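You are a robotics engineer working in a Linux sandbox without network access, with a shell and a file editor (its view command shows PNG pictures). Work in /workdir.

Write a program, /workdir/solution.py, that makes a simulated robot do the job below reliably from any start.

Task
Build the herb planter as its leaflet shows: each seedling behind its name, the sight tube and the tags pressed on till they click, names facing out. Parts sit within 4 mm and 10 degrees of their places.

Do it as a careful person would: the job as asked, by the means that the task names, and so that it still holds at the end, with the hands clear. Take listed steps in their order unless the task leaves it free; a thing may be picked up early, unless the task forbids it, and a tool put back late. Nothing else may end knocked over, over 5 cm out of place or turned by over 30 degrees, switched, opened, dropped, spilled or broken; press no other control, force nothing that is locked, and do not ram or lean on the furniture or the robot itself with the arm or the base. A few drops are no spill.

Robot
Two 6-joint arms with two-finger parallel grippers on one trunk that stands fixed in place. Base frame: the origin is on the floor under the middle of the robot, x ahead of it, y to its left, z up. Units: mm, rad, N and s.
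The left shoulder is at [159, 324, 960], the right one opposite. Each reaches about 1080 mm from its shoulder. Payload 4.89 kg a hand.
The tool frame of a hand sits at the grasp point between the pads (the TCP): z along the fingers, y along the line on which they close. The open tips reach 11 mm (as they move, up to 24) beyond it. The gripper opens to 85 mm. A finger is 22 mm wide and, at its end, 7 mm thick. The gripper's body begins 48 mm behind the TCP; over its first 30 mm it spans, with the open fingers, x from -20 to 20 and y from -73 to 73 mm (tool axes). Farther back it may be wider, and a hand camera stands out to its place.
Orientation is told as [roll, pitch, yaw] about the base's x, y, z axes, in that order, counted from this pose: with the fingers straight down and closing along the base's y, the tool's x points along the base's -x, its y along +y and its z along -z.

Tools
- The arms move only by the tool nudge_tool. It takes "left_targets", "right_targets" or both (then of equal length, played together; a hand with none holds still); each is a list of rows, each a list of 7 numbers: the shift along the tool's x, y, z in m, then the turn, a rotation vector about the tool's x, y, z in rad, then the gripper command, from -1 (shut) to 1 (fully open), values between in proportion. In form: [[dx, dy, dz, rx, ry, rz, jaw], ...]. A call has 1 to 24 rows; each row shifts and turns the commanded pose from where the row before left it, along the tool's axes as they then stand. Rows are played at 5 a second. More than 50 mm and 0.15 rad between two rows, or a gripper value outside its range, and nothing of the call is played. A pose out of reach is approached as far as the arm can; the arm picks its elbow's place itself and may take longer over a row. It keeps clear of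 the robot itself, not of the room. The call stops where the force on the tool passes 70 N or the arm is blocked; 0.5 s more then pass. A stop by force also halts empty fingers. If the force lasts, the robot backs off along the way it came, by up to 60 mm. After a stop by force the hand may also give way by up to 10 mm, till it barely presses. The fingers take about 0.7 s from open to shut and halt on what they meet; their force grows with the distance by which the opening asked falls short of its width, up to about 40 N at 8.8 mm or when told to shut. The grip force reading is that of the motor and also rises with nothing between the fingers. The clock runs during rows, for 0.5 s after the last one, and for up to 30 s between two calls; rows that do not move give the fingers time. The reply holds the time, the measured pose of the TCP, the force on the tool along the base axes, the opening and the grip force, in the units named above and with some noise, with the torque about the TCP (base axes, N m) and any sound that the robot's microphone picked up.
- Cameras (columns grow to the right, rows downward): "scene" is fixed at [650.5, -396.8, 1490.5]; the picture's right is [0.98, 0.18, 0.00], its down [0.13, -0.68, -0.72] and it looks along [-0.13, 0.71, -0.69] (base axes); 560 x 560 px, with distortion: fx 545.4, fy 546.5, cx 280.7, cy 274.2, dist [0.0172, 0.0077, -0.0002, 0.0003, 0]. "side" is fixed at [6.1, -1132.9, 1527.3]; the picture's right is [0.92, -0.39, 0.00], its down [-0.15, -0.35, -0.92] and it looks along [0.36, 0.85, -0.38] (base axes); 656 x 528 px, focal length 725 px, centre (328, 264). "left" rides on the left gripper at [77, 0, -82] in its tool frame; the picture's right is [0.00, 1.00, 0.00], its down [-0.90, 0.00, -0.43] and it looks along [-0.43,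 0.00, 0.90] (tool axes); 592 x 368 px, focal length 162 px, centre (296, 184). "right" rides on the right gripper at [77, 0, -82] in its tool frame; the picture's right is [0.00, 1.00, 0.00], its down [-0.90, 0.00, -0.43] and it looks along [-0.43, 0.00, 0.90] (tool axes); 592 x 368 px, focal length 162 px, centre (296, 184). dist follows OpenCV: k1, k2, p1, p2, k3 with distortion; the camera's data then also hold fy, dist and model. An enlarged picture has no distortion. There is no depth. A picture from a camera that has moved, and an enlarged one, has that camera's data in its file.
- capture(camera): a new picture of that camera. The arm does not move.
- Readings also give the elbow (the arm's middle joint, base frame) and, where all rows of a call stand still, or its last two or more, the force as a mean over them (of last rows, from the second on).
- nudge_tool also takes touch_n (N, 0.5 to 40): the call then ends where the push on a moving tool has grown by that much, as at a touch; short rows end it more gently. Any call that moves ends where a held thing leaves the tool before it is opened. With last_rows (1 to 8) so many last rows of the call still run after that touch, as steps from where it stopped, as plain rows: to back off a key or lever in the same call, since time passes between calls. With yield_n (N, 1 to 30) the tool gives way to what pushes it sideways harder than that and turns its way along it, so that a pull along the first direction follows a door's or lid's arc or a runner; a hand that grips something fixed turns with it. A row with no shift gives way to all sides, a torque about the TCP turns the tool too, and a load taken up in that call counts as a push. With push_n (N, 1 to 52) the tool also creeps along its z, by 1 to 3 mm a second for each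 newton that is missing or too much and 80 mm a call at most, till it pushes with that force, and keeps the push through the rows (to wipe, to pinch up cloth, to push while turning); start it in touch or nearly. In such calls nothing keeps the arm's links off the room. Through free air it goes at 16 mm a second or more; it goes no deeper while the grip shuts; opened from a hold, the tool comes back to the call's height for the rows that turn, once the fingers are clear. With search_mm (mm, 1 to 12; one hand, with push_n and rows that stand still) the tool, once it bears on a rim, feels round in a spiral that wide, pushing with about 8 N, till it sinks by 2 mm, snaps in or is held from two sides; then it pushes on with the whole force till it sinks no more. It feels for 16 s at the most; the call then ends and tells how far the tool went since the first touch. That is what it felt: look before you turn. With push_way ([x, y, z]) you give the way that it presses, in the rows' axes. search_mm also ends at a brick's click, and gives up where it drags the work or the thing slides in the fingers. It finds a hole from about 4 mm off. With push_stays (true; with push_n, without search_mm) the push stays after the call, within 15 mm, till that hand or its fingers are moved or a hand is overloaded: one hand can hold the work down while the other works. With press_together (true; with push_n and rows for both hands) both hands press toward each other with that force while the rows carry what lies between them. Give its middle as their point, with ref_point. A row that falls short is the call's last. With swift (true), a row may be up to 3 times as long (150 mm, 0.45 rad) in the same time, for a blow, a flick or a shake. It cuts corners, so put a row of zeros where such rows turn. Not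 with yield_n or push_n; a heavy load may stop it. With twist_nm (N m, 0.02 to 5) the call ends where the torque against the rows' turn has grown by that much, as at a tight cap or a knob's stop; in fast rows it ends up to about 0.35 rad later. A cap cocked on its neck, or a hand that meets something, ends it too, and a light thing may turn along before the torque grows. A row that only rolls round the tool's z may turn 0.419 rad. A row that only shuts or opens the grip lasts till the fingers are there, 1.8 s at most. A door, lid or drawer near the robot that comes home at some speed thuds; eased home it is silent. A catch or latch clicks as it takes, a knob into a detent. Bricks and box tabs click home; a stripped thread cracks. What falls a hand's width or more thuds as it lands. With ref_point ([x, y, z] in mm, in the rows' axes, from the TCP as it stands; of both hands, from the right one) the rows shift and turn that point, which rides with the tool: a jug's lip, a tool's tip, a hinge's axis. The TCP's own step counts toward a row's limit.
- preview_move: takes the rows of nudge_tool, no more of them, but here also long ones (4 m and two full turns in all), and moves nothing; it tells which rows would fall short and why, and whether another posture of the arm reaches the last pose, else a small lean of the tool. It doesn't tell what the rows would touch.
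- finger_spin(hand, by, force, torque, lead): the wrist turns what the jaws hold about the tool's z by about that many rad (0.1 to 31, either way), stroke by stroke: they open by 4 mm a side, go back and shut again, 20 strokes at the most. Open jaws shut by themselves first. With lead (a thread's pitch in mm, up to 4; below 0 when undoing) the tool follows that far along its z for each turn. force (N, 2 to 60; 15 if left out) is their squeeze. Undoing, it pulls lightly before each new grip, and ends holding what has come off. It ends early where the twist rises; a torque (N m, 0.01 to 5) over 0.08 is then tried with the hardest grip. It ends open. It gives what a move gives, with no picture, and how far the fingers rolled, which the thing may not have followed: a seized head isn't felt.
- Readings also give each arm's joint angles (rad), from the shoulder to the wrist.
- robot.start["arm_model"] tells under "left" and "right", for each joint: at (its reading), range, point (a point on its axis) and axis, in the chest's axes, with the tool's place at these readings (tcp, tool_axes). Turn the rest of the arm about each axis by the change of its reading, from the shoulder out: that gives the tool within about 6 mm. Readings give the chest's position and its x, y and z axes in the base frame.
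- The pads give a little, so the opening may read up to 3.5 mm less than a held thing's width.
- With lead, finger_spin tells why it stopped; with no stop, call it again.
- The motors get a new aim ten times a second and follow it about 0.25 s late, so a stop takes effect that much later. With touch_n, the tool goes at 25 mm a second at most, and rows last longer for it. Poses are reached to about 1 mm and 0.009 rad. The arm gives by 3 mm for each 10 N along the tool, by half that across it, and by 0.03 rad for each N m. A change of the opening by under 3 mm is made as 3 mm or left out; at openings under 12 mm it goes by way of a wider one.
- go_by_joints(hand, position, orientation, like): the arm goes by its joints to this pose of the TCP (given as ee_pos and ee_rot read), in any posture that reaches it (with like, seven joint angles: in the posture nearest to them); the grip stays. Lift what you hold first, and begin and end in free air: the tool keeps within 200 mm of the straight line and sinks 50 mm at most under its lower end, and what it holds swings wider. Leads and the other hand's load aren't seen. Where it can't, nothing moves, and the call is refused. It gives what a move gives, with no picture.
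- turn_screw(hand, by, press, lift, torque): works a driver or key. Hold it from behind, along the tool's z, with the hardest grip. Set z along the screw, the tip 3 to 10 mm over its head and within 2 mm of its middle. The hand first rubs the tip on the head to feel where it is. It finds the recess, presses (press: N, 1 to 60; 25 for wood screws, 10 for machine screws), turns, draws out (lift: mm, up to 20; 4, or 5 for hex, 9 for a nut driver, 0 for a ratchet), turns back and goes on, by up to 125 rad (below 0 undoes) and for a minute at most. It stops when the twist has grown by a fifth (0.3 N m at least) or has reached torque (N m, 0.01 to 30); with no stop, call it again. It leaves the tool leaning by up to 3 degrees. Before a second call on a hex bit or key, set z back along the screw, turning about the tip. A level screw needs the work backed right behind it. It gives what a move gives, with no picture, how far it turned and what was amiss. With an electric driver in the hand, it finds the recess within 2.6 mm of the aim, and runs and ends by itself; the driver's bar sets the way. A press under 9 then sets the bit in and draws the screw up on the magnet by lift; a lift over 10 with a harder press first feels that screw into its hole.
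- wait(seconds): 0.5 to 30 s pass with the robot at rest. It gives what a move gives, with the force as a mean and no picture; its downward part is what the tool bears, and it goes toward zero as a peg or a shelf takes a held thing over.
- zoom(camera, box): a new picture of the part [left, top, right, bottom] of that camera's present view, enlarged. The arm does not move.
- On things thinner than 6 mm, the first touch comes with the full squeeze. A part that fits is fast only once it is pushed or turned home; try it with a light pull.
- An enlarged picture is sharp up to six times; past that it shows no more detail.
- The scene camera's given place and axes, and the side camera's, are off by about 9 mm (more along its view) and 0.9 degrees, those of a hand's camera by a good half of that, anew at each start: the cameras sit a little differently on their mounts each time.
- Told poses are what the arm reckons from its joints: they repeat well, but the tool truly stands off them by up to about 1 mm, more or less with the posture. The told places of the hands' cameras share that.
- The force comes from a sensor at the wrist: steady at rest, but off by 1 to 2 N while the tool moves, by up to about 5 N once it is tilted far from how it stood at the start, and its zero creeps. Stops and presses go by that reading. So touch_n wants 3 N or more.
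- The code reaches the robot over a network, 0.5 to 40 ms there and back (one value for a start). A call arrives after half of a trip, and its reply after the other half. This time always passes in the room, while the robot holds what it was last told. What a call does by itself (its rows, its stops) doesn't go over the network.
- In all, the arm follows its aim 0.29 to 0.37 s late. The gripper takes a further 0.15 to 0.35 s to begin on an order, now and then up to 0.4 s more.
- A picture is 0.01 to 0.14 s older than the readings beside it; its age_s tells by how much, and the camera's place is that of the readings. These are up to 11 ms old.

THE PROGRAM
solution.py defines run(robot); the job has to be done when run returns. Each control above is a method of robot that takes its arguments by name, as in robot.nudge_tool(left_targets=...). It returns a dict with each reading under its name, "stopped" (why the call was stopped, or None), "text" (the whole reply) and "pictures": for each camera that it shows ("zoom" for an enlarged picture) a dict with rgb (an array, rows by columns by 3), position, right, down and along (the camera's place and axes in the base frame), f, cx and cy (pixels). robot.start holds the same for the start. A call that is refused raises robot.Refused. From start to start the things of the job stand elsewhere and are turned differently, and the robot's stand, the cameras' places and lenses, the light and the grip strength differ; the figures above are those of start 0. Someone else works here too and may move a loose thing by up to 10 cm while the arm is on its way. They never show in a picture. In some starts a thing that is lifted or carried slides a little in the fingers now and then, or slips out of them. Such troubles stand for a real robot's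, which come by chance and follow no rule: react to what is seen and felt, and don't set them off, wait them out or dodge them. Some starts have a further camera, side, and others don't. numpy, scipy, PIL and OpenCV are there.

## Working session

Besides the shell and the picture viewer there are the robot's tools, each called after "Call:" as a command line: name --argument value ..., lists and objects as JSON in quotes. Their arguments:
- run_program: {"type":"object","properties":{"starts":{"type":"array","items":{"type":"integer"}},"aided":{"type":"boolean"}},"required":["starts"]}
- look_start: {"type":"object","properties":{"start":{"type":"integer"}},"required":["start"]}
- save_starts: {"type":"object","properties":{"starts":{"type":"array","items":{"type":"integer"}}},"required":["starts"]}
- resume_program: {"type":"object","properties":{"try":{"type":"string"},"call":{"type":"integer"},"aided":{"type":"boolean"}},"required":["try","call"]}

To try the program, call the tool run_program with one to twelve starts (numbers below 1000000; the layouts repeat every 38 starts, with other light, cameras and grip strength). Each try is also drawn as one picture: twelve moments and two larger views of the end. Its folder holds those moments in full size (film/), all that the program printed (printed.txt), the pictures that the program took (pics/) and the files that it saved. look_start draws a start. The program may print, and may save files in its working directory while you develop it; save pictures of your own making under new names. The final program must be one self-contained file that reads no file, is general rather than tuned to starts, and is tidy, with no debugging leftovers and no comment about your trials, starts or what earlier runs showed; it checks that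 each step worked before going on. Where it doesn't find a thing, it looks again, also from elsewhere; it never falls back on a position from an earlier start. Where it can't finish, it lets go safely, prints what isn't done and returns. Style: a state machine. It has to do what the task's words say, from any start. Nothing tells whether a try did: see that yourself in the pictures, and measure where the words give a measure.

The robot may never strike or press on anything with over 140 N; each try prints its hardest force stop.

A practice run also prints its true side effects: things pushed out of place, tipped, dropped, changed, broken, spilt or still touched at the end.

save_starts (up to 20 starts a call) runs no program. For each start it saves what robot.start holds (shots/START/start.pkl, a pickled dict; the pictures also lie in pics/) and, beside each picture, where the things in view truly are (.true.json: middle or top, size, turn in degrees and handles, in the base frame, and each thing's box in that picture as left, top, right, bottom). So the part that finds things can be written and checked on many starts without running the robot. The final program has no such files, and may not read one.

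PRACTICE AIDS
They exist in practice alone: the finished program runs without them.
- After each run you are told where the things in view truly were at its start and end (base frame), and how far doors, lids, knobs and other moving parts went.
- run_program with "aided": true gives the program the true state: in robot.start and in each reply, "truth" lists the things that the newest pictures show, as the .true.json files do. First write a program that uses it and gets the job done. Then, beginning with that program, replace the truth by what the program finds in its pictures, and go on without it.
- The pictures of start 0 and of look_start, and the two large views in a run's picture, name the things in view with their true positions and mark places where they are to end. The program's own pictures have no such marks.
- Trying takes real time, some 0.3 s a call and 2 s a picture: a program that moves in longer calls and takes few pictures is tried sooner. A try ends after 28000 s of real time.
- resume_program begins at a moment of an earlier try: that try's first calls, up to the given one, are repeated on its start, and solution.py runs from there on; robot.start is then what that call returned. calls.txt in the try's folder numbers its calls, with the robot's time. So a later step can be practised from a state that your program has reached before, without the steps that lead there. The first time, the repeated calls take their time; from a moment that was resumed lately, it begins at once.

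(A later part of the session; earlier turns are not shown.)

```bash
cd /workdir && cat src/c_vision.py
```

```text
# -------------------------------------------------------------------- seeing

def ramp(value, zero, one):
    return np.clip((value - zero) / (one - zero), 0, 1)


# How much a pixel looks like a colour, from log(R/G), log(B/G) and the log of its
# brightness, all taken relative to the table top.
COLOURS = {
    "teal": lambda r, b, l: ramp(r, -0.03, -0.12) * ramp(b, -0.42, -0.28) * ramp(b, 0.6, 0.4),
    "green": lambda r, b, l: ramp(r, -0.04, -0.16) * ramp(b, -0.2, -0.36),
    "wood": lambda r, b, l: ramp(b, -0.16, -0.28) * ramp(b, -0.72, -0.58) * ramp(r, 0.03, 0.1) * ramp(r, 0.55, 0.42)
    * ramp(l, -1.7, -1.2),
    "yellow": lambda r, b, l: ramp(b, -0.48, -0.64) * ramp(r, -0.12, 0) * ramp(r, 0.5, 0.38) * ramp(l, -2.3, -1.8),
    "purple": lambda r, b, l: ramp(r, 0.13, 0.27) * ramp(b, 0.04, 0.18) * ramp(l, -2.4, -1.9),
    "clay": lambda r, b, l: ramp(r, 0.38, 0.58) * ramp(b, 0.05, -0.2),
    "red": lambda r, b, l: ramp(r, 0.35, 0.7) * ramp(b + 0.1 * r, -0.36, -0.22) * ramp(b, 0.25, 0.1),
    "dark": lambda r, b, l: ramp(l, -0.7, -1.25) * ramp(r, -0.16, -0.02) * ramp(r, 0.55, 0.38),
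    "pale": lambda r, b, l: ramp(np.abs(r - 0.04), 0.2, 0.12) * ramp(np.abs(b), 0.27, 0.17) * ramp(l, -1.2, -0.85),
    "print": lambda r, b, l: np.max([ramp(l, -0.8, -1.2), ramp(r, -0.03, -0.15), ramp(b, -0.2, -0.4)], 0),
}
SEEN = 0.4      # a part is there if this share of its edges shows


def sample(image, pixels):
    """Bilinear samples of an image at an array of (column, row) places."""
    flat = pixels.reshape(-1, 2).astype(np.float32)
    padded = np.vstack([flat, np.zeros((-len(flat) % 512, 2), np.float32)]).reshape(-1, 512, 2)
    values = cv2.remap(image, padded, None, cv2.INTER_LINEAR, borderMode=cv2.BORDER_REPLICATE)
    return values.reshape(-1, *image.shape[2:])[:len(flat)].reshape(pixels.shape[:-1] + image.shape[2:])


class Camera:
    """What is learnt about the hand camera: its place on the mount and its colour cast."""

    def __init__(self):
        self.mount = np.eye(4)
        self.white = np.ones(3)


class View:
    """One picture of the hand camera."""

    def __init__(self, picture, camera, opening):
        self.camera, self.opening = camera, opening
        self.rgb = cv2.GaussianBlur(picture["rgb"].astype(np.float32), (0, 0), 0.7)
        self.size = np.array(self.rgb.shape[1::-1])
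        self.focus, self.centre = picture["f"], np.array([picture["cx"], picture["cy"]]) - 0.5
        self.told = shift(*picture["position"])
        axes = np.stack([picture["right"], picture["down"], picture["along"]], 1)
        self.told[:3, :3] = Rotation.from_matrix(axes).as_matrix()
        self.tool = self.told @ inverse(CAMERA_IN_TOOL)
        self.tints, self.fingers = {}, None

    def log(self):
        return np.log(cv2.GaussianBlur(self.rgb, (0, 0), 0.5) / self.camera.white + 0.04).astype(np.float32)

    @property
    def pose(self):
        return self.told @ self.camera.mount

    def project(self, points):
        """The pixels of points and how many pixels a millimetre takes there."""
        local = apply(inverse(self.pose), points)
        scale = self.focus / np.maximum(local[..., 2], 5.0)
        return local[..., :2] * scale[..., None] + self.centre, scale

    def ground(self, pixels, level):
        """Where the rays of pixels meet a level."""
        pose = self.pose
        rays = np.c_[(pixels - self.centre) / self.focus, np.ones(len(pixels))] @ pose[:3, :3].T
        return pose[:3, 3] + rays * ((level - pose[2, 3]) / np.minimum(rays[:, 2:], -1e-3))

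    def tint(self, colour):
        if colour not in self.tints:
            red, green, blue = self.log.transpose(2, 0, 1)
            self.tints[colour] = COLOURS[colour](red - green, blue - green, np.log(np.exp(self.log).mean(2)))
        return self.tints[colour]

    def cover(self, solids, grow=0.0):
        """A mask of convex solids, each given by its vertices, grown by some millimetres."""
        mask = np.zeros(self.rgb.shape[:2], np.uint8)
        for vertices in solids:
            pixels, scale = self.project(vertices)
            if scale.min() < self.focus / 6:
                hull = cv2.convexHull(np.round(np.clip(pixels, -9000, 9000)).astype(np.int32))
                cv2.fillConvexPoly(mask, hull, 1)
                if grow:
                    cv2.polylines(mask, [hull], True, 1, int(np.clip(2 * grow * scale.min(), 1, 60)))
        return mask

    def shows(self, pixels):
        """Which pixels lie in the picture, clear of the fingers."""
        if self.fingers is None:
            self.fingers = self.cover([apply(self.tool, solid) for solid in hand_solids(self.opening)], 1.0)
        inside = ((pixels > 3) & (pixels < self.size - 4)).all(-1)
        index = np.clip(np.round(pixels), 0, self.size - 1).astype(int)
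        return inside & (self.fingers[index[..., 1], index[..., 0]] == 0)

    def sees(self, points, others):
        """Which points have none of some parts between them and the camera."""
        toward = self.pose[:3, 3] - points
        toward /= np.linalg.norm(toward, axis=1, keepdims=True)
        rays = (points[:, None] + np.arange(4, 170, 4.0)[:, None] * toward[:, None]).reshape(-1, 3)
        hit = np.zeros(len(rays), bool)
        for other in others:
            near = ((rays - other.middle) ** 2).sum(1) < (other.shape.extent + 2) ** 2
            if near.any():
                hit[near] |= other.gap(rays[near]) < 1.2
        return ~hit.reshape(len(points), -1).any(1)


def trace(view, vertices, pose, spacing):
    """Points along the outline of a convex solid, in its own frame, and their outward normals in the picture."""
    pixels, scale = view.project(apply(pose, vertices))
    start = cv2.convexHull(pixels.astype(np.float32), returnPoints=False)[:, 0]
    end = np.roll(start, -1)
    sides = pixels[end] - pixels[start]
    lengths = np.maximum(np.linalg.norm(sides, axis=1), 1e-9)
    way = np.r_[0, np.cumsum(lengths)]
    marks = np.linspace(0, way[-1], int(np.clip(way[-1] / max(spacing * scale.mean(), 2), 16, 300)), endpoint=False)
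    side = np.searchsorted(way, marks, "right") - 1
    share = ((marks - way[side]) / lengths[side])[:, None]
    normals = sides[side][:, ::-1] * (1, -1) / lengths[side][:, None]
    return vertices[start[side]] * (1 - share) + vertices[end[side]] * share, normals


def outlines(view, shape, pose, spacing, rims=False, others=()):
    """The visible edges of a shape, as a list of (points, normals, colour inside or None)."""
    edges = []
    eye = apply(inverse(pose), view.pose[:3, 3])
    sources = [(piece, piece.vertices) for piece in shape.pieces if piece.colour]
    if rims:
        sources += [(None, rim) for rim in shape.rims if eye[2] > rim[0, 2] + 20]
    for piece, vertices in sources:
        points, normals = trace(view, vertices, pose, spacing)
        keep = np.ones(len(points), bool)
        pixels = view.project(apply(pose, points))[0]
        for other in shape.pieces:
            in_front = np.linalg.norm(other.vertices.mean(0) - eye) < np.linalg.norm(vertices.mean(0) - eye)
            if other is not piece and (other.colour == piece.colour or in_front if piece else other is FOLIAGE):
                hull = cv2.convexHull(view.project(apply(pose, other.vertices))[0].astype(np.float32))[:, 0]
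                sides = np.roll(hull, -1, 0) - hull
                offsets = pixels[:, None] - hull
                depth = (sides[:, 0] * offsets[..., 1] - sides[:, 1] * offsets[..., 0])
                keep &= (depth / np.maximum(np.linalg.norm(sides, axis=1), 1e-9)).min(1) < -1.5
        screens = [*others, Part("trough", pose)] if shape is SHAPES["trough"] and not piece else others
        keep &= ((pixels > -60) & (pixels < view.size + 60)).all(1) | (not rims)
        if len(screens) and keep.any():
            keep[keep] = view.sees(apply(pose, points[keep]), screens)
        if keep.any():
            colour = piece.colour if piece and piece.colour in COLOURS else None
            edges.append((points[keep], normals[keep], colour))
    return edges


def match(view, shape, pose, offsets, slack, others=()):
    """How well the shape's outline borders its colour when shifted by each offset; nan where it isn't in view."""
    total, seen, count = np.zeros(len(offsets)), np.zeros(len(offsets)), 0
    for points, normals, colour in outlines(view, shape, pose, max(3.0, shape.extent / 12), False, others):
        if colour:
            pixels, scale = view.project(apply(pose, points) + offsets[:, None])
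            step = normals * np.maximum(slack * scale, 1.5)[..., None]
            inner = normals * np.maximum(min(slack, 2.2) * scale, 1.5)[..., None] if shape.extent < 100 else step
            visible = view.shows(pixels + step) & view.shows(pixels - inner)
            tint = view.tint(colour)
            total += ((sample(tint, pixels - inner) - sample(tint, pixels + step)) * visible).sum(1)
            seen += visible.sum(1)
            count += len(points)
    score = total / np.maximum(seen, 1)
    if len(shape.holes) and not len(others):
        pixels = view.project(apply(pose, shape.holes) + offsets[:, None])[0]
        score -= (sample(view.tint(shape.colour), pixels) * view.shows(pixels)).mean(1) / 2
    return np.where(seen > max(0.4 * count, 6), score, np.nan)


def edge_count(view, shape, pose, offsets, slack, spacing, others=()):
    """For each offset: how many points on the shape's edges lie on an edge in the picture, and how many are in view."""
    total, seen = np.zeros(len(offsets)), np.zeros(len(offsets))
    for points, normals, colour in outlines(view, shape, pose, spacing, True, others):
        pixels, scale = view.project(apply(pose, points) + offsets[:, None])
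        step = normals * np.maximum(slack * scale, 1.2)[..., None]
        visible = view.shows(pixels + step) & view.shows(pixels - step)
        jump = sample(view.log, pixels + step) - sample(view.log, pixels - step)
        edge = ramp(np.linalg.norm(jump, axis=2), 0.08, 0.5)
        if colour:
            inside = sample(view.tint(colour), pixels - 2.5 * step)
            if colour == "dark":        # a glossy black may shine, but stays darker than the table
                inside = np.maximum(inside, ramp(jump.mean(2), 0.25, 0.5))
            edge *= 0.2 + 0.8 * inside
        total += (edge * visible).sum(1)
        seen += visible.sum(1)
    return total, seen


def sharpness(view, shape, pose, offsets, slack, others=()):
    """Like match, but finer: the share of all of the shape's edges that lie on an edge in the picture."""
    total, seen = edge_count(view, shape, pose, offsets, slack, min(3.0, shape.extent / 15), others)
    return np.where(seen >= 12, total / np.maximum(seen, max(0.8 * seen.max(), 1)), np.nan)


def grid(radius, step):
    line = np.arange(-round(radius / step), round(radius / step) + 1) * step
    return np.array([(x, y, 0.0) for x in line for y in line])


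def search(views, shape, poses, offsets, slack, others=()):
    """The best of some poses, each tried at all offsets, and its score: the mean of its best views."""
    best = (-1.0, poses[0])
    for pose in poses:
        scores = np.array([(match if slack > 1 else sharpness)(view, shape, pose, offsets, slack, others) for view in views])
        ranked = -np.sort(-scores, 0)[:3]
        count = np.isfinite(ranked).sum(0)
        doubt = np.where(count < min(2, len(views)), 0.15, 0.0)
        score = np.nansum(ranked, 0) / np.maximum(count, 1) - doubt
        index = score.argmax()
        if score[index] > best[0]:
            best = (score[index], shift(*offsets[index]) @ pose)
    return best


def evidence(views, part, others=()):
    """The share of a part's edges that the pictures show where its pose puts them."""
    return search(views, part.shape, [part.pose], np.zeros((1, 3)), 0.8, others)[0]


def confirm(views, part, others):
    """Whether a part is seen at its pose. Other things' edges can look like a wick's, so its colour counts too."""
    part.score = evidence(views, part, others)
    if part.score <= SEEN or part.kind != "wick":
        return part.score > SEEN
    points, shades = 0.7 * part.outline + 0.3 * part.middle, []
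    for view in views:
        pixels = view.project(points)[0]
        shades += list(sample(view.tint("dark"), pixels)[view.shows(pixels) & view.sees(points, others)])
    return sum(shades) > 0.3 * len(shades)


def hidden(view, part, others):
    """Whether much of a part lies behind other parts or the fingers, or beyond the picture."""
    whole = sum(len(points) for points, _, _ in outlines(view, part.shape, part.pose, 1.5))
    clear = outlines(view, part.shape, part.pose, 1.5, False, [other for other in others if other is not part])
    return sum(view.shows(view.project(apply(part.pose, points))[0]).sum() for points, _, _ in clear) < 0.4 * whole


def find_edges(view, part, reach, others):
    """Pairs each outline point with the clearest edge within reach mm across it."""
    found = []
    spacing, others = min(2.5, part.shape.extent / 25), [other for other in others if other is not part]
    for points, normals, colour in outlines(view, part.shape, part.pose, spacing, reach <= 1.5, others):
        pixels, scale = view.project(apply(part.pose, points))
        margin = normals * (0.6 * scale[:, None] + 1)
        keep = view.shows(pixels + margin) & view.shows(pixels - margin)
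        if keep.sum() < 3 or (colour is None and reach > 1.5):
            continue
        points, normals, pixels, scale = points[keep], normals[keep], pixels[keep], scale[keep]
        half = int(np.clip(2 * reach * np.median(scale), 3, 90))
        steps = np.arange(-half - 6, half + 7) / 2
        line = pixels[:, None] + normals[:, None] * steps[:, None]
        profile = sample(view.rgb, line) / view.camera.white
        slope = np.linalg.norm(profile[:, 8:-4] - profile[:, 4:-8], axis=2)
        contrast = slope / (np.linalg.norm(profile[:, 8:-4] + profile[:, 4:-8], axis=2) / 2 + 0.15)
        border = np.ones(slope.shape)
        if colour:
            tint = sample(view.tint(colour), line)
            border = np.clip(tint[:, :-12] - tint[:, 12:] if reach > 1.5 else 0.3 + tint[:, :-12], 0.02, 1)
        peak = np.zeros(slope.shape, bool)
        peak[:, 1:-1] = (slope[:, 1:-1] >= slope[:, :-2]) & (slope[:, 1:-1] > slope[:, 2:])
        merit = np.sqrt(contrast) * border * peak * view.shows(line[:, 6:-6]) * (1 - 0.3 * np.abs(steps[6:-6]) / steps[-7])
        rows, index = np.arange(len(points)), np.clip(merit.argmax(1), 1, slope.shape[1] - 2)
        before, top, after = (slope[rows, index + k] for k in (-1, 0, 1))
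        fine = np.clip((before - after) / (2 * np.minimum(before - 2 * top + after, -1e-6)), -0.5, 0.5)
        targets = pixels + normals * (steps[6:-6][index] + fine / 2)[:, None]
        weights = ramp(contrast[rows, index], 0.025, 0.12) * ramp(border[rows, index], 0.05, 0.5) * (merit.max(1) > 0)
        found.append((points, normals, targets, weights, np.full(len(points), colour is not None)))
    return [np.concatenate(column) for column in zip(*found)]


def fit(views, parts, place, spread, reaches, others=()):
    """Fits outlines to edges. place(x) sets the poses from the unknowns x, whose likely sizes are spread.

    Returns x and the share of the coloured outline that lies on an edge in the end."""
    spread = np.asarray(spread, float)
    x, share = np.zeros(len(spread)), 0.0
    place(x)
    for reach in reaches:
        pairs = [(view, part, find_edges(view, part, reach, others)) for view in views for part in parts]
        pairs = [pair for pair in pairs if pair[2]]
        if not pairs:
            return x, 0.0
        weights, coloured = (np.concatenate([edges[k] for _, _, edges in pairs]) for k in (3, 4))

        def errors(values):
            place(values)
            rows = []
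            for view, part, (points, normals, targets, _, _) in pairs:
                pixels, scale = view.project(apply(part.pose, points))
                rows.append(((pixels - targets) * normals).sum(1) / scale)
            return np.concatenate(rows)

        error = errors(x)
        slopes = np.stack([(errors(x + 1e-3 * spread * e) - error) / 1e-3 for e in np.eye(len(x))], 1)
        change = np.zeros(len(x))
        for width in reach * np.array([1.0, 0.6, 0.4, 0.25, 0.25]):
            trust = 0.5 * weights / (1 + ((error + slopes @ change) / width) ** 2) ** 2
            weighted = slopes.T * trust
            change = -np.linalg.solve(weighted @ slopes + np.eye(len(x)), weighted @ error + x / spread)
        x = x + change * spread
        share = float(((np.abs(errors(x)) < 0.7) & (weights > 0.3))[coloured].mean()) if coloured.any() else 0.0
    return x, share


def turn_about(part, pose, dx, dy, dz=0.0, yaw=0.0):
    """A pose shifted in the base frame and turned about the upright through the part's middle."""
    middle = apply(pose, part.shape.middle)
    return shift(*(middle + (dx, dy, dz))) @ spin(z=yaw) @ shift(*-middle) @ pose


def refine(views, part, others=(), reaches=(3, 2, 1.2, 1.0), rise=0.01):
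    """Fits a resting part's place and heading, and its height if it may rise; returns the share of outline found."""
    start = part.pose

    def place(x):
        part.pose = turn_about(part, start, *x)

    turns = not (part.shape.round and part.upright)
    return fit(views, [part], place, (10, 10, rise, 0.3 if turns else 1e-6), reaches, others)[1]


def calibrate(views, camera, parts, level):
    """Finds the camera's place on its mount and the table's height from views of the same parts."""
    starts = [part.pose for part in parts]

    def place(x):
        camera.mount = shift(*x[:3]) @ spin(*x[3:6])
        for k, (part, start) in enumerate(zip(parts, starts)):
            dx, dy, yaw = x[7 + 3 * k:10 + 3 * k]
            part.pose = turn_about(part, start, dx, dy, x[6], yaw)

    spread = [6] * 3 + [0.015] * 3 + [3] + [20, 20, 0.1] * len(parts)
    x, share = fit(views, parts, place, spread, (20, 14, 9, 6, 4, 2.5, 1.5, 1.2, 1.0, 1.0), parts)
    return level + x[6], share


def track(views, part, others, radius=8, turn=10, rise=0.01):
    """Finds a part again close to where it is thought to be; tells whether it is there."""
    others = [other for other in others if other is not part]
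    count = 0 if part.shape.round and part.upright else int(np.ceil(rad(turn) * part.shape.extent / 1.5))
    poses = [turn_about(part, part.pose, 0, 0, 0, rad(turn) * k / max(count, 1)) for k in range(-count, count + 1)]
    found = Part(part.kind, search(views, part.shape, poses, grid(radius, 0.8), 0.8, others)[1])
    refine(views, found, others, (1.3, 1.0, 0.8), rise)
    there = confirm(views, found, others)
    part.pose, part.score = found.pose if there else part.pose, found.score
    return there


def plug_shows(view, seedling, others):
    """Whether the top of a seedling's plug is seen where its pose puts it, under its leaves."""
    offsets = np.array([(x, y, z) for x in (-0.8, 0, 0.8) for y in (-0.8, 0, 0.8) for z in (-2, 0, 1.5)])
    others = [other for other in others if other is not seedling]
    total, seen = edge_count(view, seedling.shape, seedling.pose, offsets, 0.8, 1.0, others)
    seedling.score = (total / np.maximum(seen, 12)).max()
    return seedling.score > 0.5 and foliage([view], seedling).max() > 0.12


def in_hand(view, part, held, others):
    """Where a part sits in the fingers, as its pose in the tool's frame; None if that isn't seen.

    It was last known at held, and may have slid or swung between the pads since; the less, the likelier."""
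    tool, found = view.tool, Part(part.kind, None)
    if part.kind == "wick":
        found.shape = part.shape.squeezed(held[1, :3], view.opening + 0.25)
    others = [other for other in others if other is not part]
    pivot = tool @ shift(z=tip_reach(view.opening) - 8)
    down = np.cross(tool[:3, 1], np.cross(-UP, tool[:3, 1]))
    slides = np.array([(side, across, depth) for side in (0, -0.7, 0.7) for across in np.arange(-2.4, 2.5, 0.8)
                       for depth in np.arange(-4.8, 15, 0.8)])
    offsets = slides @ [tool[:3, 1], np.cross(tool[:3, 1], down), down]
    expected = max(edge_count(view, found.shape, tool @ held, np.zeros((1, 3)), 0.5, 1.5, others)[1][0], 25)

    def place(x):
        found.pose = shift(z=x[0]) @ pivot @ shift(x[1], x[2]) @ spin(*x[3:]) @ inverse(pivot) @ start

    for swings in ((0, 2, 4, 7, 10, 14, 19), range(22, 70, 4)):
        best, start = -np.inf, None
        for angle in {*swings, *(-swing for swing in swings)}:
            pose = pivot @ spin(y=rad(angle)) @ inverse(pivot) @ tool @ held
            total, seen = edge_count(view, found.shape, pose, offsets, 0.5, 1.5, others)
            change = np.linalg.norm(slides * (1, 2.5, 1), axis=1) + 0.7 * abs(angle)
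            merits = total / np.maximum(seen, 0.9 * expected) - 0.045 * np.sqrt(change)
            if merits.max() > best:
                best, start = merits.max(), shift(*offsets[merits.argmax()]) @ pose
        fit([view], [found], place, (1.5, 0.25, 0.7, 0.002, 0.02, 0.002), (1.3, 1.0, 0.8), others)
        there, part.score = confirm([view], found, others), found.score
        if there and part.score > (0.7 if swings[0] else 0.53):
            return inverse(tool) @ found.pose
    return None


def lettering(view, tag, others):
    """Which face of a tag the camera sees, -1 or 1 along its y, and how much of it is white print (None if hidden)."""
    face = np.sign(apply(inverse(tag.pose), view.pose[:3, 3])[1])
    x, z = np.meshgrid(np.arange(-18, 18, 0.3), np.arange(18, 30, 0.3))
    points = apply(tag.pose, np.stack([x, np.full(x.shape, 2.3 * face), z], -1))
    pixels = view.project(points)[0]
    weakest = (sample(view.rgb, pixels) / view.camera.white).min(-1).astype(np.float32) + 0.05
    ground = cv2.morphologyEx(weakest, cv2.MORPH_OPEN, np.ones((13, 13)))
    seen = view.shows(pixels) & view.sees(points.reshape(-1, 3), [p for p in others if p is not tag]).reshape(x.shape)
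    return face, float((weakest / ground > 1.3)[seen].mean()) if seen.mean() > 0.5 else None
```

```bash
cd /workdir && cat src/d_survey.py src/e_arm.py
```

```text
# ------------------------------------------------------------- the work place

NEXT_DOOR = 692.0   # this far from the table's left edge, beyond a tape, another kit begins
SHEET = Block(None, (-3, 300), (-212, 212), (-5, 1))
SHEET_STAND = Block(None, (15, 200), (-212, 212), (0, 12))
SHEET_SLOPE = spin(y=rad(-62))
SHAPES["leaflet"] = Shape([    # the planter from above, its shelf, and the planter from the front
    Flat("print", (36, -191), (82, -191), (82, -11), (36, -11)),
    Flat("print", (12, -146), (36, -146), (36, -19), (12, -19)),
    Flat("print", (62, 162), (75, 150), (58, 40), (27, 41), (14, 50), (14, 82), (25, 160)),
], round_=False)


class Room:
    """The table, the walls behind and beside it, the leaflet on its stand, and the kit next door."""

    def __init__(self, front, left, level):
        self.front, self.left, self.level = front, left, level
        self.leaflet = shift(front + 400, left - 345, level)    # the middle of its lower edge
        self.leaflet_home = self.leaflet                        # where it stood at first
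        self.headroom = 78.0                                    # the height kept over the other kit
        self.width = 700.0                                      # of the part of the table that is searched

    def with_leaflet_slid(self, way):
        other = copy.copy(self)
        other.leaflet = self.leaflet @ shift(y=way)
        return other

    def leaflet_gap(self, points):
        local = apply(inverse(self.leaflet), points)
        return np.minimum(SHEET.distance(apply(inverse(SHEET_SLOPE), local)), SHEET_STAND.distance(local))

    def distance(self, points):
        x, y, z = points.T
        beyond = y - self.left + NEXT_DOOR
        ahead = apply(inverse(self.leaflet_home @ SHEET_SLOPE), points)[:, 2]
        corners = [(x - 215, z - 810, 0 * x),                               # the robot's stand
                   (beyond, z - self.level - self.headroom, 0 * x),         # the other kit
                   (beyond + 25, z - self.level - 280, ahead - 20)]         # its leaflet
        return np.min([*np.linalg.norm(np.maximum(corners, 0), axis=1), self.leaflet_gap(points),
                       self.left + 12 - y, self.front + 680 - x], 0)

    def holds(self, points, margin=0.0):
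        """Which points lie over the kit's part of the table, off the leaflet."""
        points = np.atleast_2d(points)
        x, y = points[:, 0] - self.front, self.left - points[:, 1]
        local = apply(inverse(self.leaflet), points)
        under_leaflet = (local[:, 0] > -margin) & (np.abs(local[:, 1]) < 205 + margin)
        return (x > margin) & (x < 580 - margin) & (y > margin) & (y < self.width - margin) & ~under_leaflet

    def in_sight(self, view, point):
        """Whether a point is in a picture, and not behind the leaflet."""
        return view.shows(view.project(point)[0]) and self.leaflet_gap(np.linspace(point, view.pose[:3, 3], 80)[4:]).min() > 0


def plan_view(view, image, xs, ys, level):
    """An image as it lies on a level, rows along x and columns along y; nan where it isn't seen."""
    x, y = np.meshgrid(xs, ys, indexing="ij")
    pixels = view.project(np.stack([x, y, np.full(x.shape, level)], -1))[0]
    seen = view.shows(pixels)
    values = sample(image, pixels)
    return np.where(seen if values.ndim == 2 else seen[..., None], values, np.nan)


def find_table(view, level):
    """The table's front and left edges from its wooden border; also sets the camera's white."""
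    top = plan_view(view, view.rgb, np.arange(480, 700, 5), np.arange(-100, 500, 5), level)
    view.camera.white = np.nanpercentile(top.reshape(-1, 3), 65, axis=0)
    xs, ys = np.arange(200, 900, 2.0), np.arange(-200, 950, 2.0)
    wood = np.nan_to_num(plan_view(view, view.tint("wood"), xs, ys, level))
    pale = np.nan_to_num(plan_view(view, view.tint("pale"), xs, ys, level))
    ahead = (ys > -100) & (ys < 480)
    border, inside = wood[:, ahead].mean(1), pale[:, ahead].mean(1)
    rows = range(8, len(xs) - 130)
    merits = [border[i - 6:i].mean() + inside[i:i + 20].mean() - inside[i - 6:i].mean() for i in rows]
    row = rows[int(np.argmax(merits))]
    border = wood[row:row + 130].mean(0)
    columns = range(int(np.searchsorted(ys, 400)), len(ys) - 8)
    contrasts = [border[i:i + 5].mean() - border[i - 8:i - 1].mean() for i in columns]
    column = columns[int(np.argmax(contrasts))]
    if max(merits) < 0.9 or max(contrasts) < 0.15:
        return None
    return Room(xs[row] - 15, ys[column] + 14, level)


def find_leaflet(views, room):
    """Places the leaflet by the drawings along its lower edge; tells whether they were seen."""
    poses = [room.leaflet @ spin(z=rad(a)) @ SHEET_SLOPE for a in range(-6, 7, 2)]
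    score, pose = search(views, SHAPES["leaflet"], poses, grid(90, 5), 4.0)
    sheet = Part("leaflet", pose)
    refine(views, sheet, (), (6, 4, 2.5, 1.6))
    if score > 0.24:
        room.leaflet = sheet.pose @ inverse(SHEET_SLOPE)
    return score > 0.24


def seeds(views, room, colour, height, size):
    """Places on the table where a patch of a colour, at least size mm thick, is seen."""
    places = []
    for view in views:
        scale = view.focus / (view.pose[2, 3] - room.level)
        mask = (view.tint(colour) > 0.5).astype(np.uint8)
        depth = cv2.distanceTransform(mask, cv2.DIST_L2, 3)
        window = int(12 * scale) * 2 + 1
        tops = (depth >= ndimage.maximum_filter(depth, window)) & (depth > size * scale / 2)
        pixels = np.argwhere(tops)[:, ::-1].astype(float)
        pixels = pixels[view.shows(pixels)]
        points = view.ground(pixels, room.level + height)
        places += list(points[room.holds(points, -10)])
    kept = []
    for place in places:
        if all(np.linalg.norm(place - other) > 12 for other in kept):
            kept.append(place)
    return kept


def find_board(views, room, kind):
    """The trough or the deck: the biggest patch of its colour, then its outline, either way round."""
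    shape = SHAPES[kind]
    xs, ys = room.front + np.arange(18, 400, 3.0), room.left - np.arange(18, 690, 3.0)
    level = room.level + shape.middle[2]
    layers = np.nan_to_num([plan_view(view, view.tint(shape.colour), xs, ys, level) for view in views])
    mask = ndimage.binary_closing(layers.max(0) > 0.5, iterations=2)
    mask = ndimage.binary_opening(ndimage.binary_fill_holes(mask), iterations=4)
    labels, count = ndimage.label(mask)
    if not count:
        return None
    cells = np.argwhere(labels == 1 + np.bincount(labels.ravel())[1:].argmax())
    points = np.c_[xs[cells[:, 0]], ys[cells[:, 1]]]
    x, y = points.mean(0)
    yaw = heading(np.linalg.svd(points - (x, y), full_matrices=False)[2][0])
    ways = []
    for half in (0, np.pi):
        poses = [shape.resting(x, y, room.level, yaw + half + rad(a)) for a in (-6, -3, 0, 3, 6)]
        score, pose = search(views, shape, poses, grid(32, 4), 5.0)
        way = Part(kind, pose)
        refine(views, way, (), (6, 4, 2.5, 1.3, 1.0))
        way.score = score + evidence(views, way)
        if score > 0.35:
            ways.append(way)
    return max(ways, key=lambda way: way.score, default=None)


def attitudes(shape, place, level, lying):
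    """The poses that a part may rest in at a place: standing, or on its side."""
    if not lying:
        return [shape.resting(*place[:2], level, yaw) for yaw in ([0] if shape.round else np.arange(12) * np.pi / 12)]
    return [shape.resting(*place[:2], level, yaw, tip) for yaw in np.arange(18) * np.pi / 9 for tip in shape.lying]


def locate(views, room, kind, place, lying, radius=21):
    """The best fitting part of a kind near a place."""
    shape = SHAPES[kind]
    near = [view for view in views if room.in_sight(view, np.array([*place[:2], room.level + 15]))]
    if not near:
        return None
    score, pose = search(near, shape, attitudes(shape, place, room.level, lying), grid(radius, 3), 2.5)
    if score < 0.25:
        return None
    part = Part(kind, pose)
    turns = (0,) if shape.round and not lying else (-8, -4, 0, 4, 8)
    poses = [turn_about(part, pose, 0, 0, 0, rad(a)) for a in turns]
    part.score, part.pose = search(near, shape, poses, grid(3, 1), 1.6)
    return part


def foliage(views, part):
    """How much purple leaf, green, and broad green leaf a seedling shows, as shares of its crown's outline."""
    shares = []
    for view in views:
        crown = apply(part.pose, np.vstack([circle(13, 72), circle(15, 98)]))
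        pixels, scale = view.project(crown)
        if view.shows(pixels).mean() > 0.9:
            zone = view.cover([crown]) > 0
            green = (view.tint("green") > 0.5).astype(np.uint8)
            lit = green & (view.rgb[..., 1] > 0.5 * view.camera.white[1])
            shares.append([view.tint("purple")[zone].mean(), green[zone].mean(), lit[zone].mean()])
    return np.median(shares, 0) if shares else np.zeros(3)


SEEDS = {"wick": (13, 10), "tube": (20, 4), "float": (50, 3), "pot": (35, 8), "seedling": (28, 12), "tag": (12, 3)}


def find_parts(views, room, wanted, fixed):
    """Looks for the wanted numbers of parts of each kind, off the fixed parts."""
    def candidates(kind, lying):
        family = "seedling" if kind in HERBS else kind.split()[-1]
        height, size = SEEDS[family]
        places = seeds(views, room, SHAPES[kind].colour, min(height, 15) if lying else height, size)
        places = [p for p in places if all(other.distance(p[None])[0] > 0 for other in fixed)]
        if lying:
            places = [p for p in places if all(other.score < 0.7 or other.distance(p[None])[0] > 3 for other in taken)]
        parts = [locate(views, room, kind, place, lying, 30 if family in ("seedling", "float", "pot") else 21)
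                 for place in places]
        return [part for part in parts if part and part.score > 0.42 and room.holds(part.middle)[0]]

    def choose(pool):
        chosen, left = [], dict(counts)
        for part in sorted(pool, key=lambda p: -p.score):
            core = apply(part.pose, part.shape.solid * (0.6, 0.6, 1))
            if left[part.kind] and all(other.distance(core).min() > 0 and np.linalg.norm(other.middle - part.middle) > 20
                                       for other in chosen + list(fixed)):
                chosen.append(part)
                left[part.kind] -= 1
        return chosen

    herbs = [herb for herb in HERBS if wanted.get(herb)]
    counts = {kind: count for kind, count in wanted.items() if count and kind not in HERBS and kind != "deck"}
    if herbs:
        counts[herbs[0]] = len(herbs)
    pool = [part for kind in counts for part in candidates(kind, False)]
    taken = choose(pool)
    for kind, count in counts.items():
        if sum(part.kind == kind and part.score > 0.7 for part in taken) < count or kind in TAGS + ("tube",):
            pool += candidates(kind, True)
    taken = choose(pool)
    for part in taken:
        refine(views, part, taken + list(fixed))
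    name_seedlings(views, [part for part in taken if part.kind in HERBS], herbs)
    return taken


def name_seedlings(views, seedlings, herbs):
    """Basil is purple, coriander has broad light leaves and chives have thin dark ones."""
    merits = []
    for seedling in seedlings:
        purple, green, broad = foliage(views, seedling)
        merits.append({"basil": 2 * purple - green, "coriander": green / 2 + 2 * (broad - 0.2),
                       "chive": green / 2 - 2 * (broad - 0.2)})
    names = max(itertools.permutations(herbs, len(seedlings)), key=lambda order: sum(m[h] for m, h in zip(merits, order)))
    for seedling, name in zip(seedlings, names):
        seedling.kind = name
# ------------------------------------------------------------------- the arm
# The left arm does all the work. Its joints are, from the shoulder out: swing,
# upper arm, elbow, wrist pitch, wrist side and roll.

ARM_BASE = np.array([60.0, 420.0, 960.0])
UPPER_ARM, FOREARM, WRIST, HAND = 425.0, 392.0, 100.0, 242.1
JOINT_RANGES = np.array([(-1.7, 1.7), (-1.66, 1.95), (0.15, 2.86), (-1.15, 4.76), (0.25, 2.9), (-3.05, 3.05)])


def arm_frames(joints):
    """For rows of joint angles: the tool's poses, and the arm's points and directions."""
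    swing, upper, elbow, pitch, side, roll = (column[:, None] for column in np.atleast_2d(joints).T)
    ahead = np.c_[np.cos(swing), -np.sin(swing), 0 * swing]
    left = np.c_[np.sin(swing), np.cos(swing), 0 * swing]
    knee = ARM_BASE - 7 * left + UPPER_ARM * (np.sin(upper) * ahead + np.cos(upper) * UP)
    wrist = knee + FOREARM * (np.sin(upper + elbow) * ahead + np.cos(upper + elbow) * UP)
    link = np.cos(upper + elbow - pitch) * ahead - np.sin(upper + elbow - pitch) * UP
    z = np.sin(side) * np.cross(left, link) - np.cos(side) * left
    x = np.sin(roll) * np.cross(z, link) - np.cos(roll) * link
    centre = wrist - 127 * left + WRIST * link
    tools = np.tile(np.eye(4), (len(z), 1, 1))
    tools[:, :3] = np.stack([x, np.cross(z, x), z, centre + HAND * z], 2)
    return tools, (knee, wrist, centre, left, link, z)


def joints_for(tools, spare=0.11):
    """The joint angles for an array of tool poses; nan where a joint would have less than spare left of its range."""
    tools = np.reshape(tools, (-1, 4, 4))
    x, z = tools[:, :3, 0], tools[:, :3, 2]
    centre = tools[:, :3, 3] - HAND * z - ARM_BASE
    with np.errstate(invalid="ignore", divide="ignore"):
        swing = -np.arctan2(centre[:, 1], centre[:, 0]) - np.arcsin(134 / np.hypot(centre[:, 0], centre[:, 1]))
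        ahead = np.c_[np.cos(swing), -np.sin(swing), 0 * swing]
        left = np.c_[np.sin(swing), np.cos(swing), 0 * swing]
        link = np.cross(z, left)
        link /= np.linalg.norm(link, axis=1, keepdims=True)
        wrist = centre - WRIST * link
        out, up = (wrist * ahead).sum(1), wrist[:, 2]
        elbow = np.arccos((out ** 2 + up ** 2 - UPPER_ARM ** 2 - FOREARM ** 2) / (2 * UPPER_ARM * FOREARM))
        upper = np.arctan2(out, up) - np.arctan2(FOREARM * np.sin(elbow), UPPER_ARM + FOREARM * np.cos(elbow))
        pitch = upper + elbow - np.arctan2(-link[:, 2], (link * ahead).sum(1))
        side = np.arccos(np.clip(-(z * left).sum(1), -1, 1))
        roll = np.arctan2((x * np.cross(z, link)).sum(1), -(x * link).sum(1))
        joints = np.c_[swing, upper, elbow, pitch, side, roll]
        joints[~((joints > JOINT_RANGES[:, 0] + spare) & (joints < JOINT_RANGES[:, 1] - spare)).all(1)] = np.nan
    return joints


def arm_balls(joints):
    """For rows of joint angles: the middles of balls that fill the arm, and their radii."""
    knee, wrist, centre, left, link, z = arm_frames(joints)[1]
    balls = [(knee - way * left, 58) for way in (20, 80, 140)]
    balls += [(knee + share * (wrist - knee), 50) for share in np.linspace(0.15, 0.9, 8)]
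    balls += [(wrist, 71)] + [(wrist - way * left, 45) for way in (45, 85, 127)]
    balls += [(centre - way * link, 43) for way in (-10, 50, 110)]
    balls += [(centre + way * z, 43) for way in (-20, 40, 80)]
    return np.stack([middle for middle, _ in balls], 1), np.array([radius for _, radius in balls])


class Arm:
    """Moves the left hand through tool poses and keeps the newest readings."""

    def __init__(self, robot):
        self.robot, self.reading = robot, robot.start
        self.opening = FULL_OPENING

    def tool(self, hand="left"):
        pose = shift(*self.reading[hand + "_ee_pos"])
        pose[:3, :3] = Rotation.from_euler("xyz", self.reading[hand + "_ee_rot"]).as_matrix()
        return pose @ TOOL_DOWN

    @property
    def joints(self):
        return np.delete(self.reading["left_joint angles"], 2)

    @property
    def width(self):
        return float(self.reading["left_opening"])

    @property
    def clicked(self):
        sounds = [line for line in self.reading["text"].splitlines() if line.startswith("heard")]
        return any("snap" in line or "click" in line for line in sounds)

    @property
    def slipped(self):
        """Whether the last move ended as the hold gave out. A light hold on felt may only seem to."""
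        return "left the tool" in (self.reading["stopped"] or "")

    def play(self, poses, hand="left", **options):
        """Runs through poses that lie a row apart; returns why that was stopped, or None."""
        jaw = 2 * self.opening / FULL_OPENING - 1 if hand == "left" else 1.0
        for first in range(0, len(poses), 24):
            chain = [self.tool(hand), *poses[first:first + 24]]
            steps = [inverse(a) @ b for a, b in zip(chain, chain[1:])]
            rows = [[*(step[:3, 3] / 1000).tolist(), *rotation_vector(step).tolist(), jaw] for step in steps]
            self.reading = self.robot.nudge_tool(**{hand + "_targets": rows}, **options)
            if self.reading["stopped"]:
                return self.reading["stopped"]
        return None

    def line(self, goal, step=30.0, hand="left", **options):
        """Goes straight to a pose, step mm a row; returns why that was stopped, or None."""
        for _ in range(5):
            stopped = self.play(line_between(self.tool(hand), goal, step), hand, **options)
            if not self.slipped:
                break
        return stopped

    def settle(self, goal):
        """Takes out what is left of the way to a near pose."""
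        for _ in range(3):
            rest = inverse(self.tool()) @ goal
            if np.linalg.norm(rest[:3, 3]) < 0.2 and np.linalg.norm(rotation_vector(rest)) < 0.002:
                break
            self.play(line_between(self.tool(), goal, 10.0) + [goal])

    def grip(self, opening):
        self.opening = float(np.clip(opening, 0, FULL_OPENING))
        for _ in range(4):
            if not self.play([self.tool()] * 3):
                break

    def rest(self, seconds=0.5):
        self.reading = self.robot.wait(seconds=seconds)


def line_between(start, goal, step):
    """Poses along the straight way from one pose to another, the last included."""
    way, turn = goal[:3, 3] - start[:3, 3], rotation_vector(inverse(start) @ goal)
    count = int(max(np.linalg.norm(way) / step, np.linalg.norm(turn) / (0.003 * step))) + 1
    return [shift(*way * share) @ start @ spin(*turn * share) for share in np.arange(1, count + 1) / count]


def swing_between(start, goal):
    """Joint angles along the straight way in joint space, a row apart, gentle at both ends."""
    tools = arm_frames(np.linspace(start, goal, 12))[0]
    steps = np.linalg.inv(tools[:-1]) @ tools[1:]
    way = np.linalg.norm(steps[:, :3, 3], axis=1).max() * 11
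    turn = Rotation.from_matrix(steps[:, :3, :3]).magnitude().max() * 11
    count = int(max(way / 42, turn / 0.13)) + 1
    shares = np.cumsum([0.5] + [1.0] * (count - 1) + [0.5]) / count
    return start + shares[:, None] * (goal - start)
```

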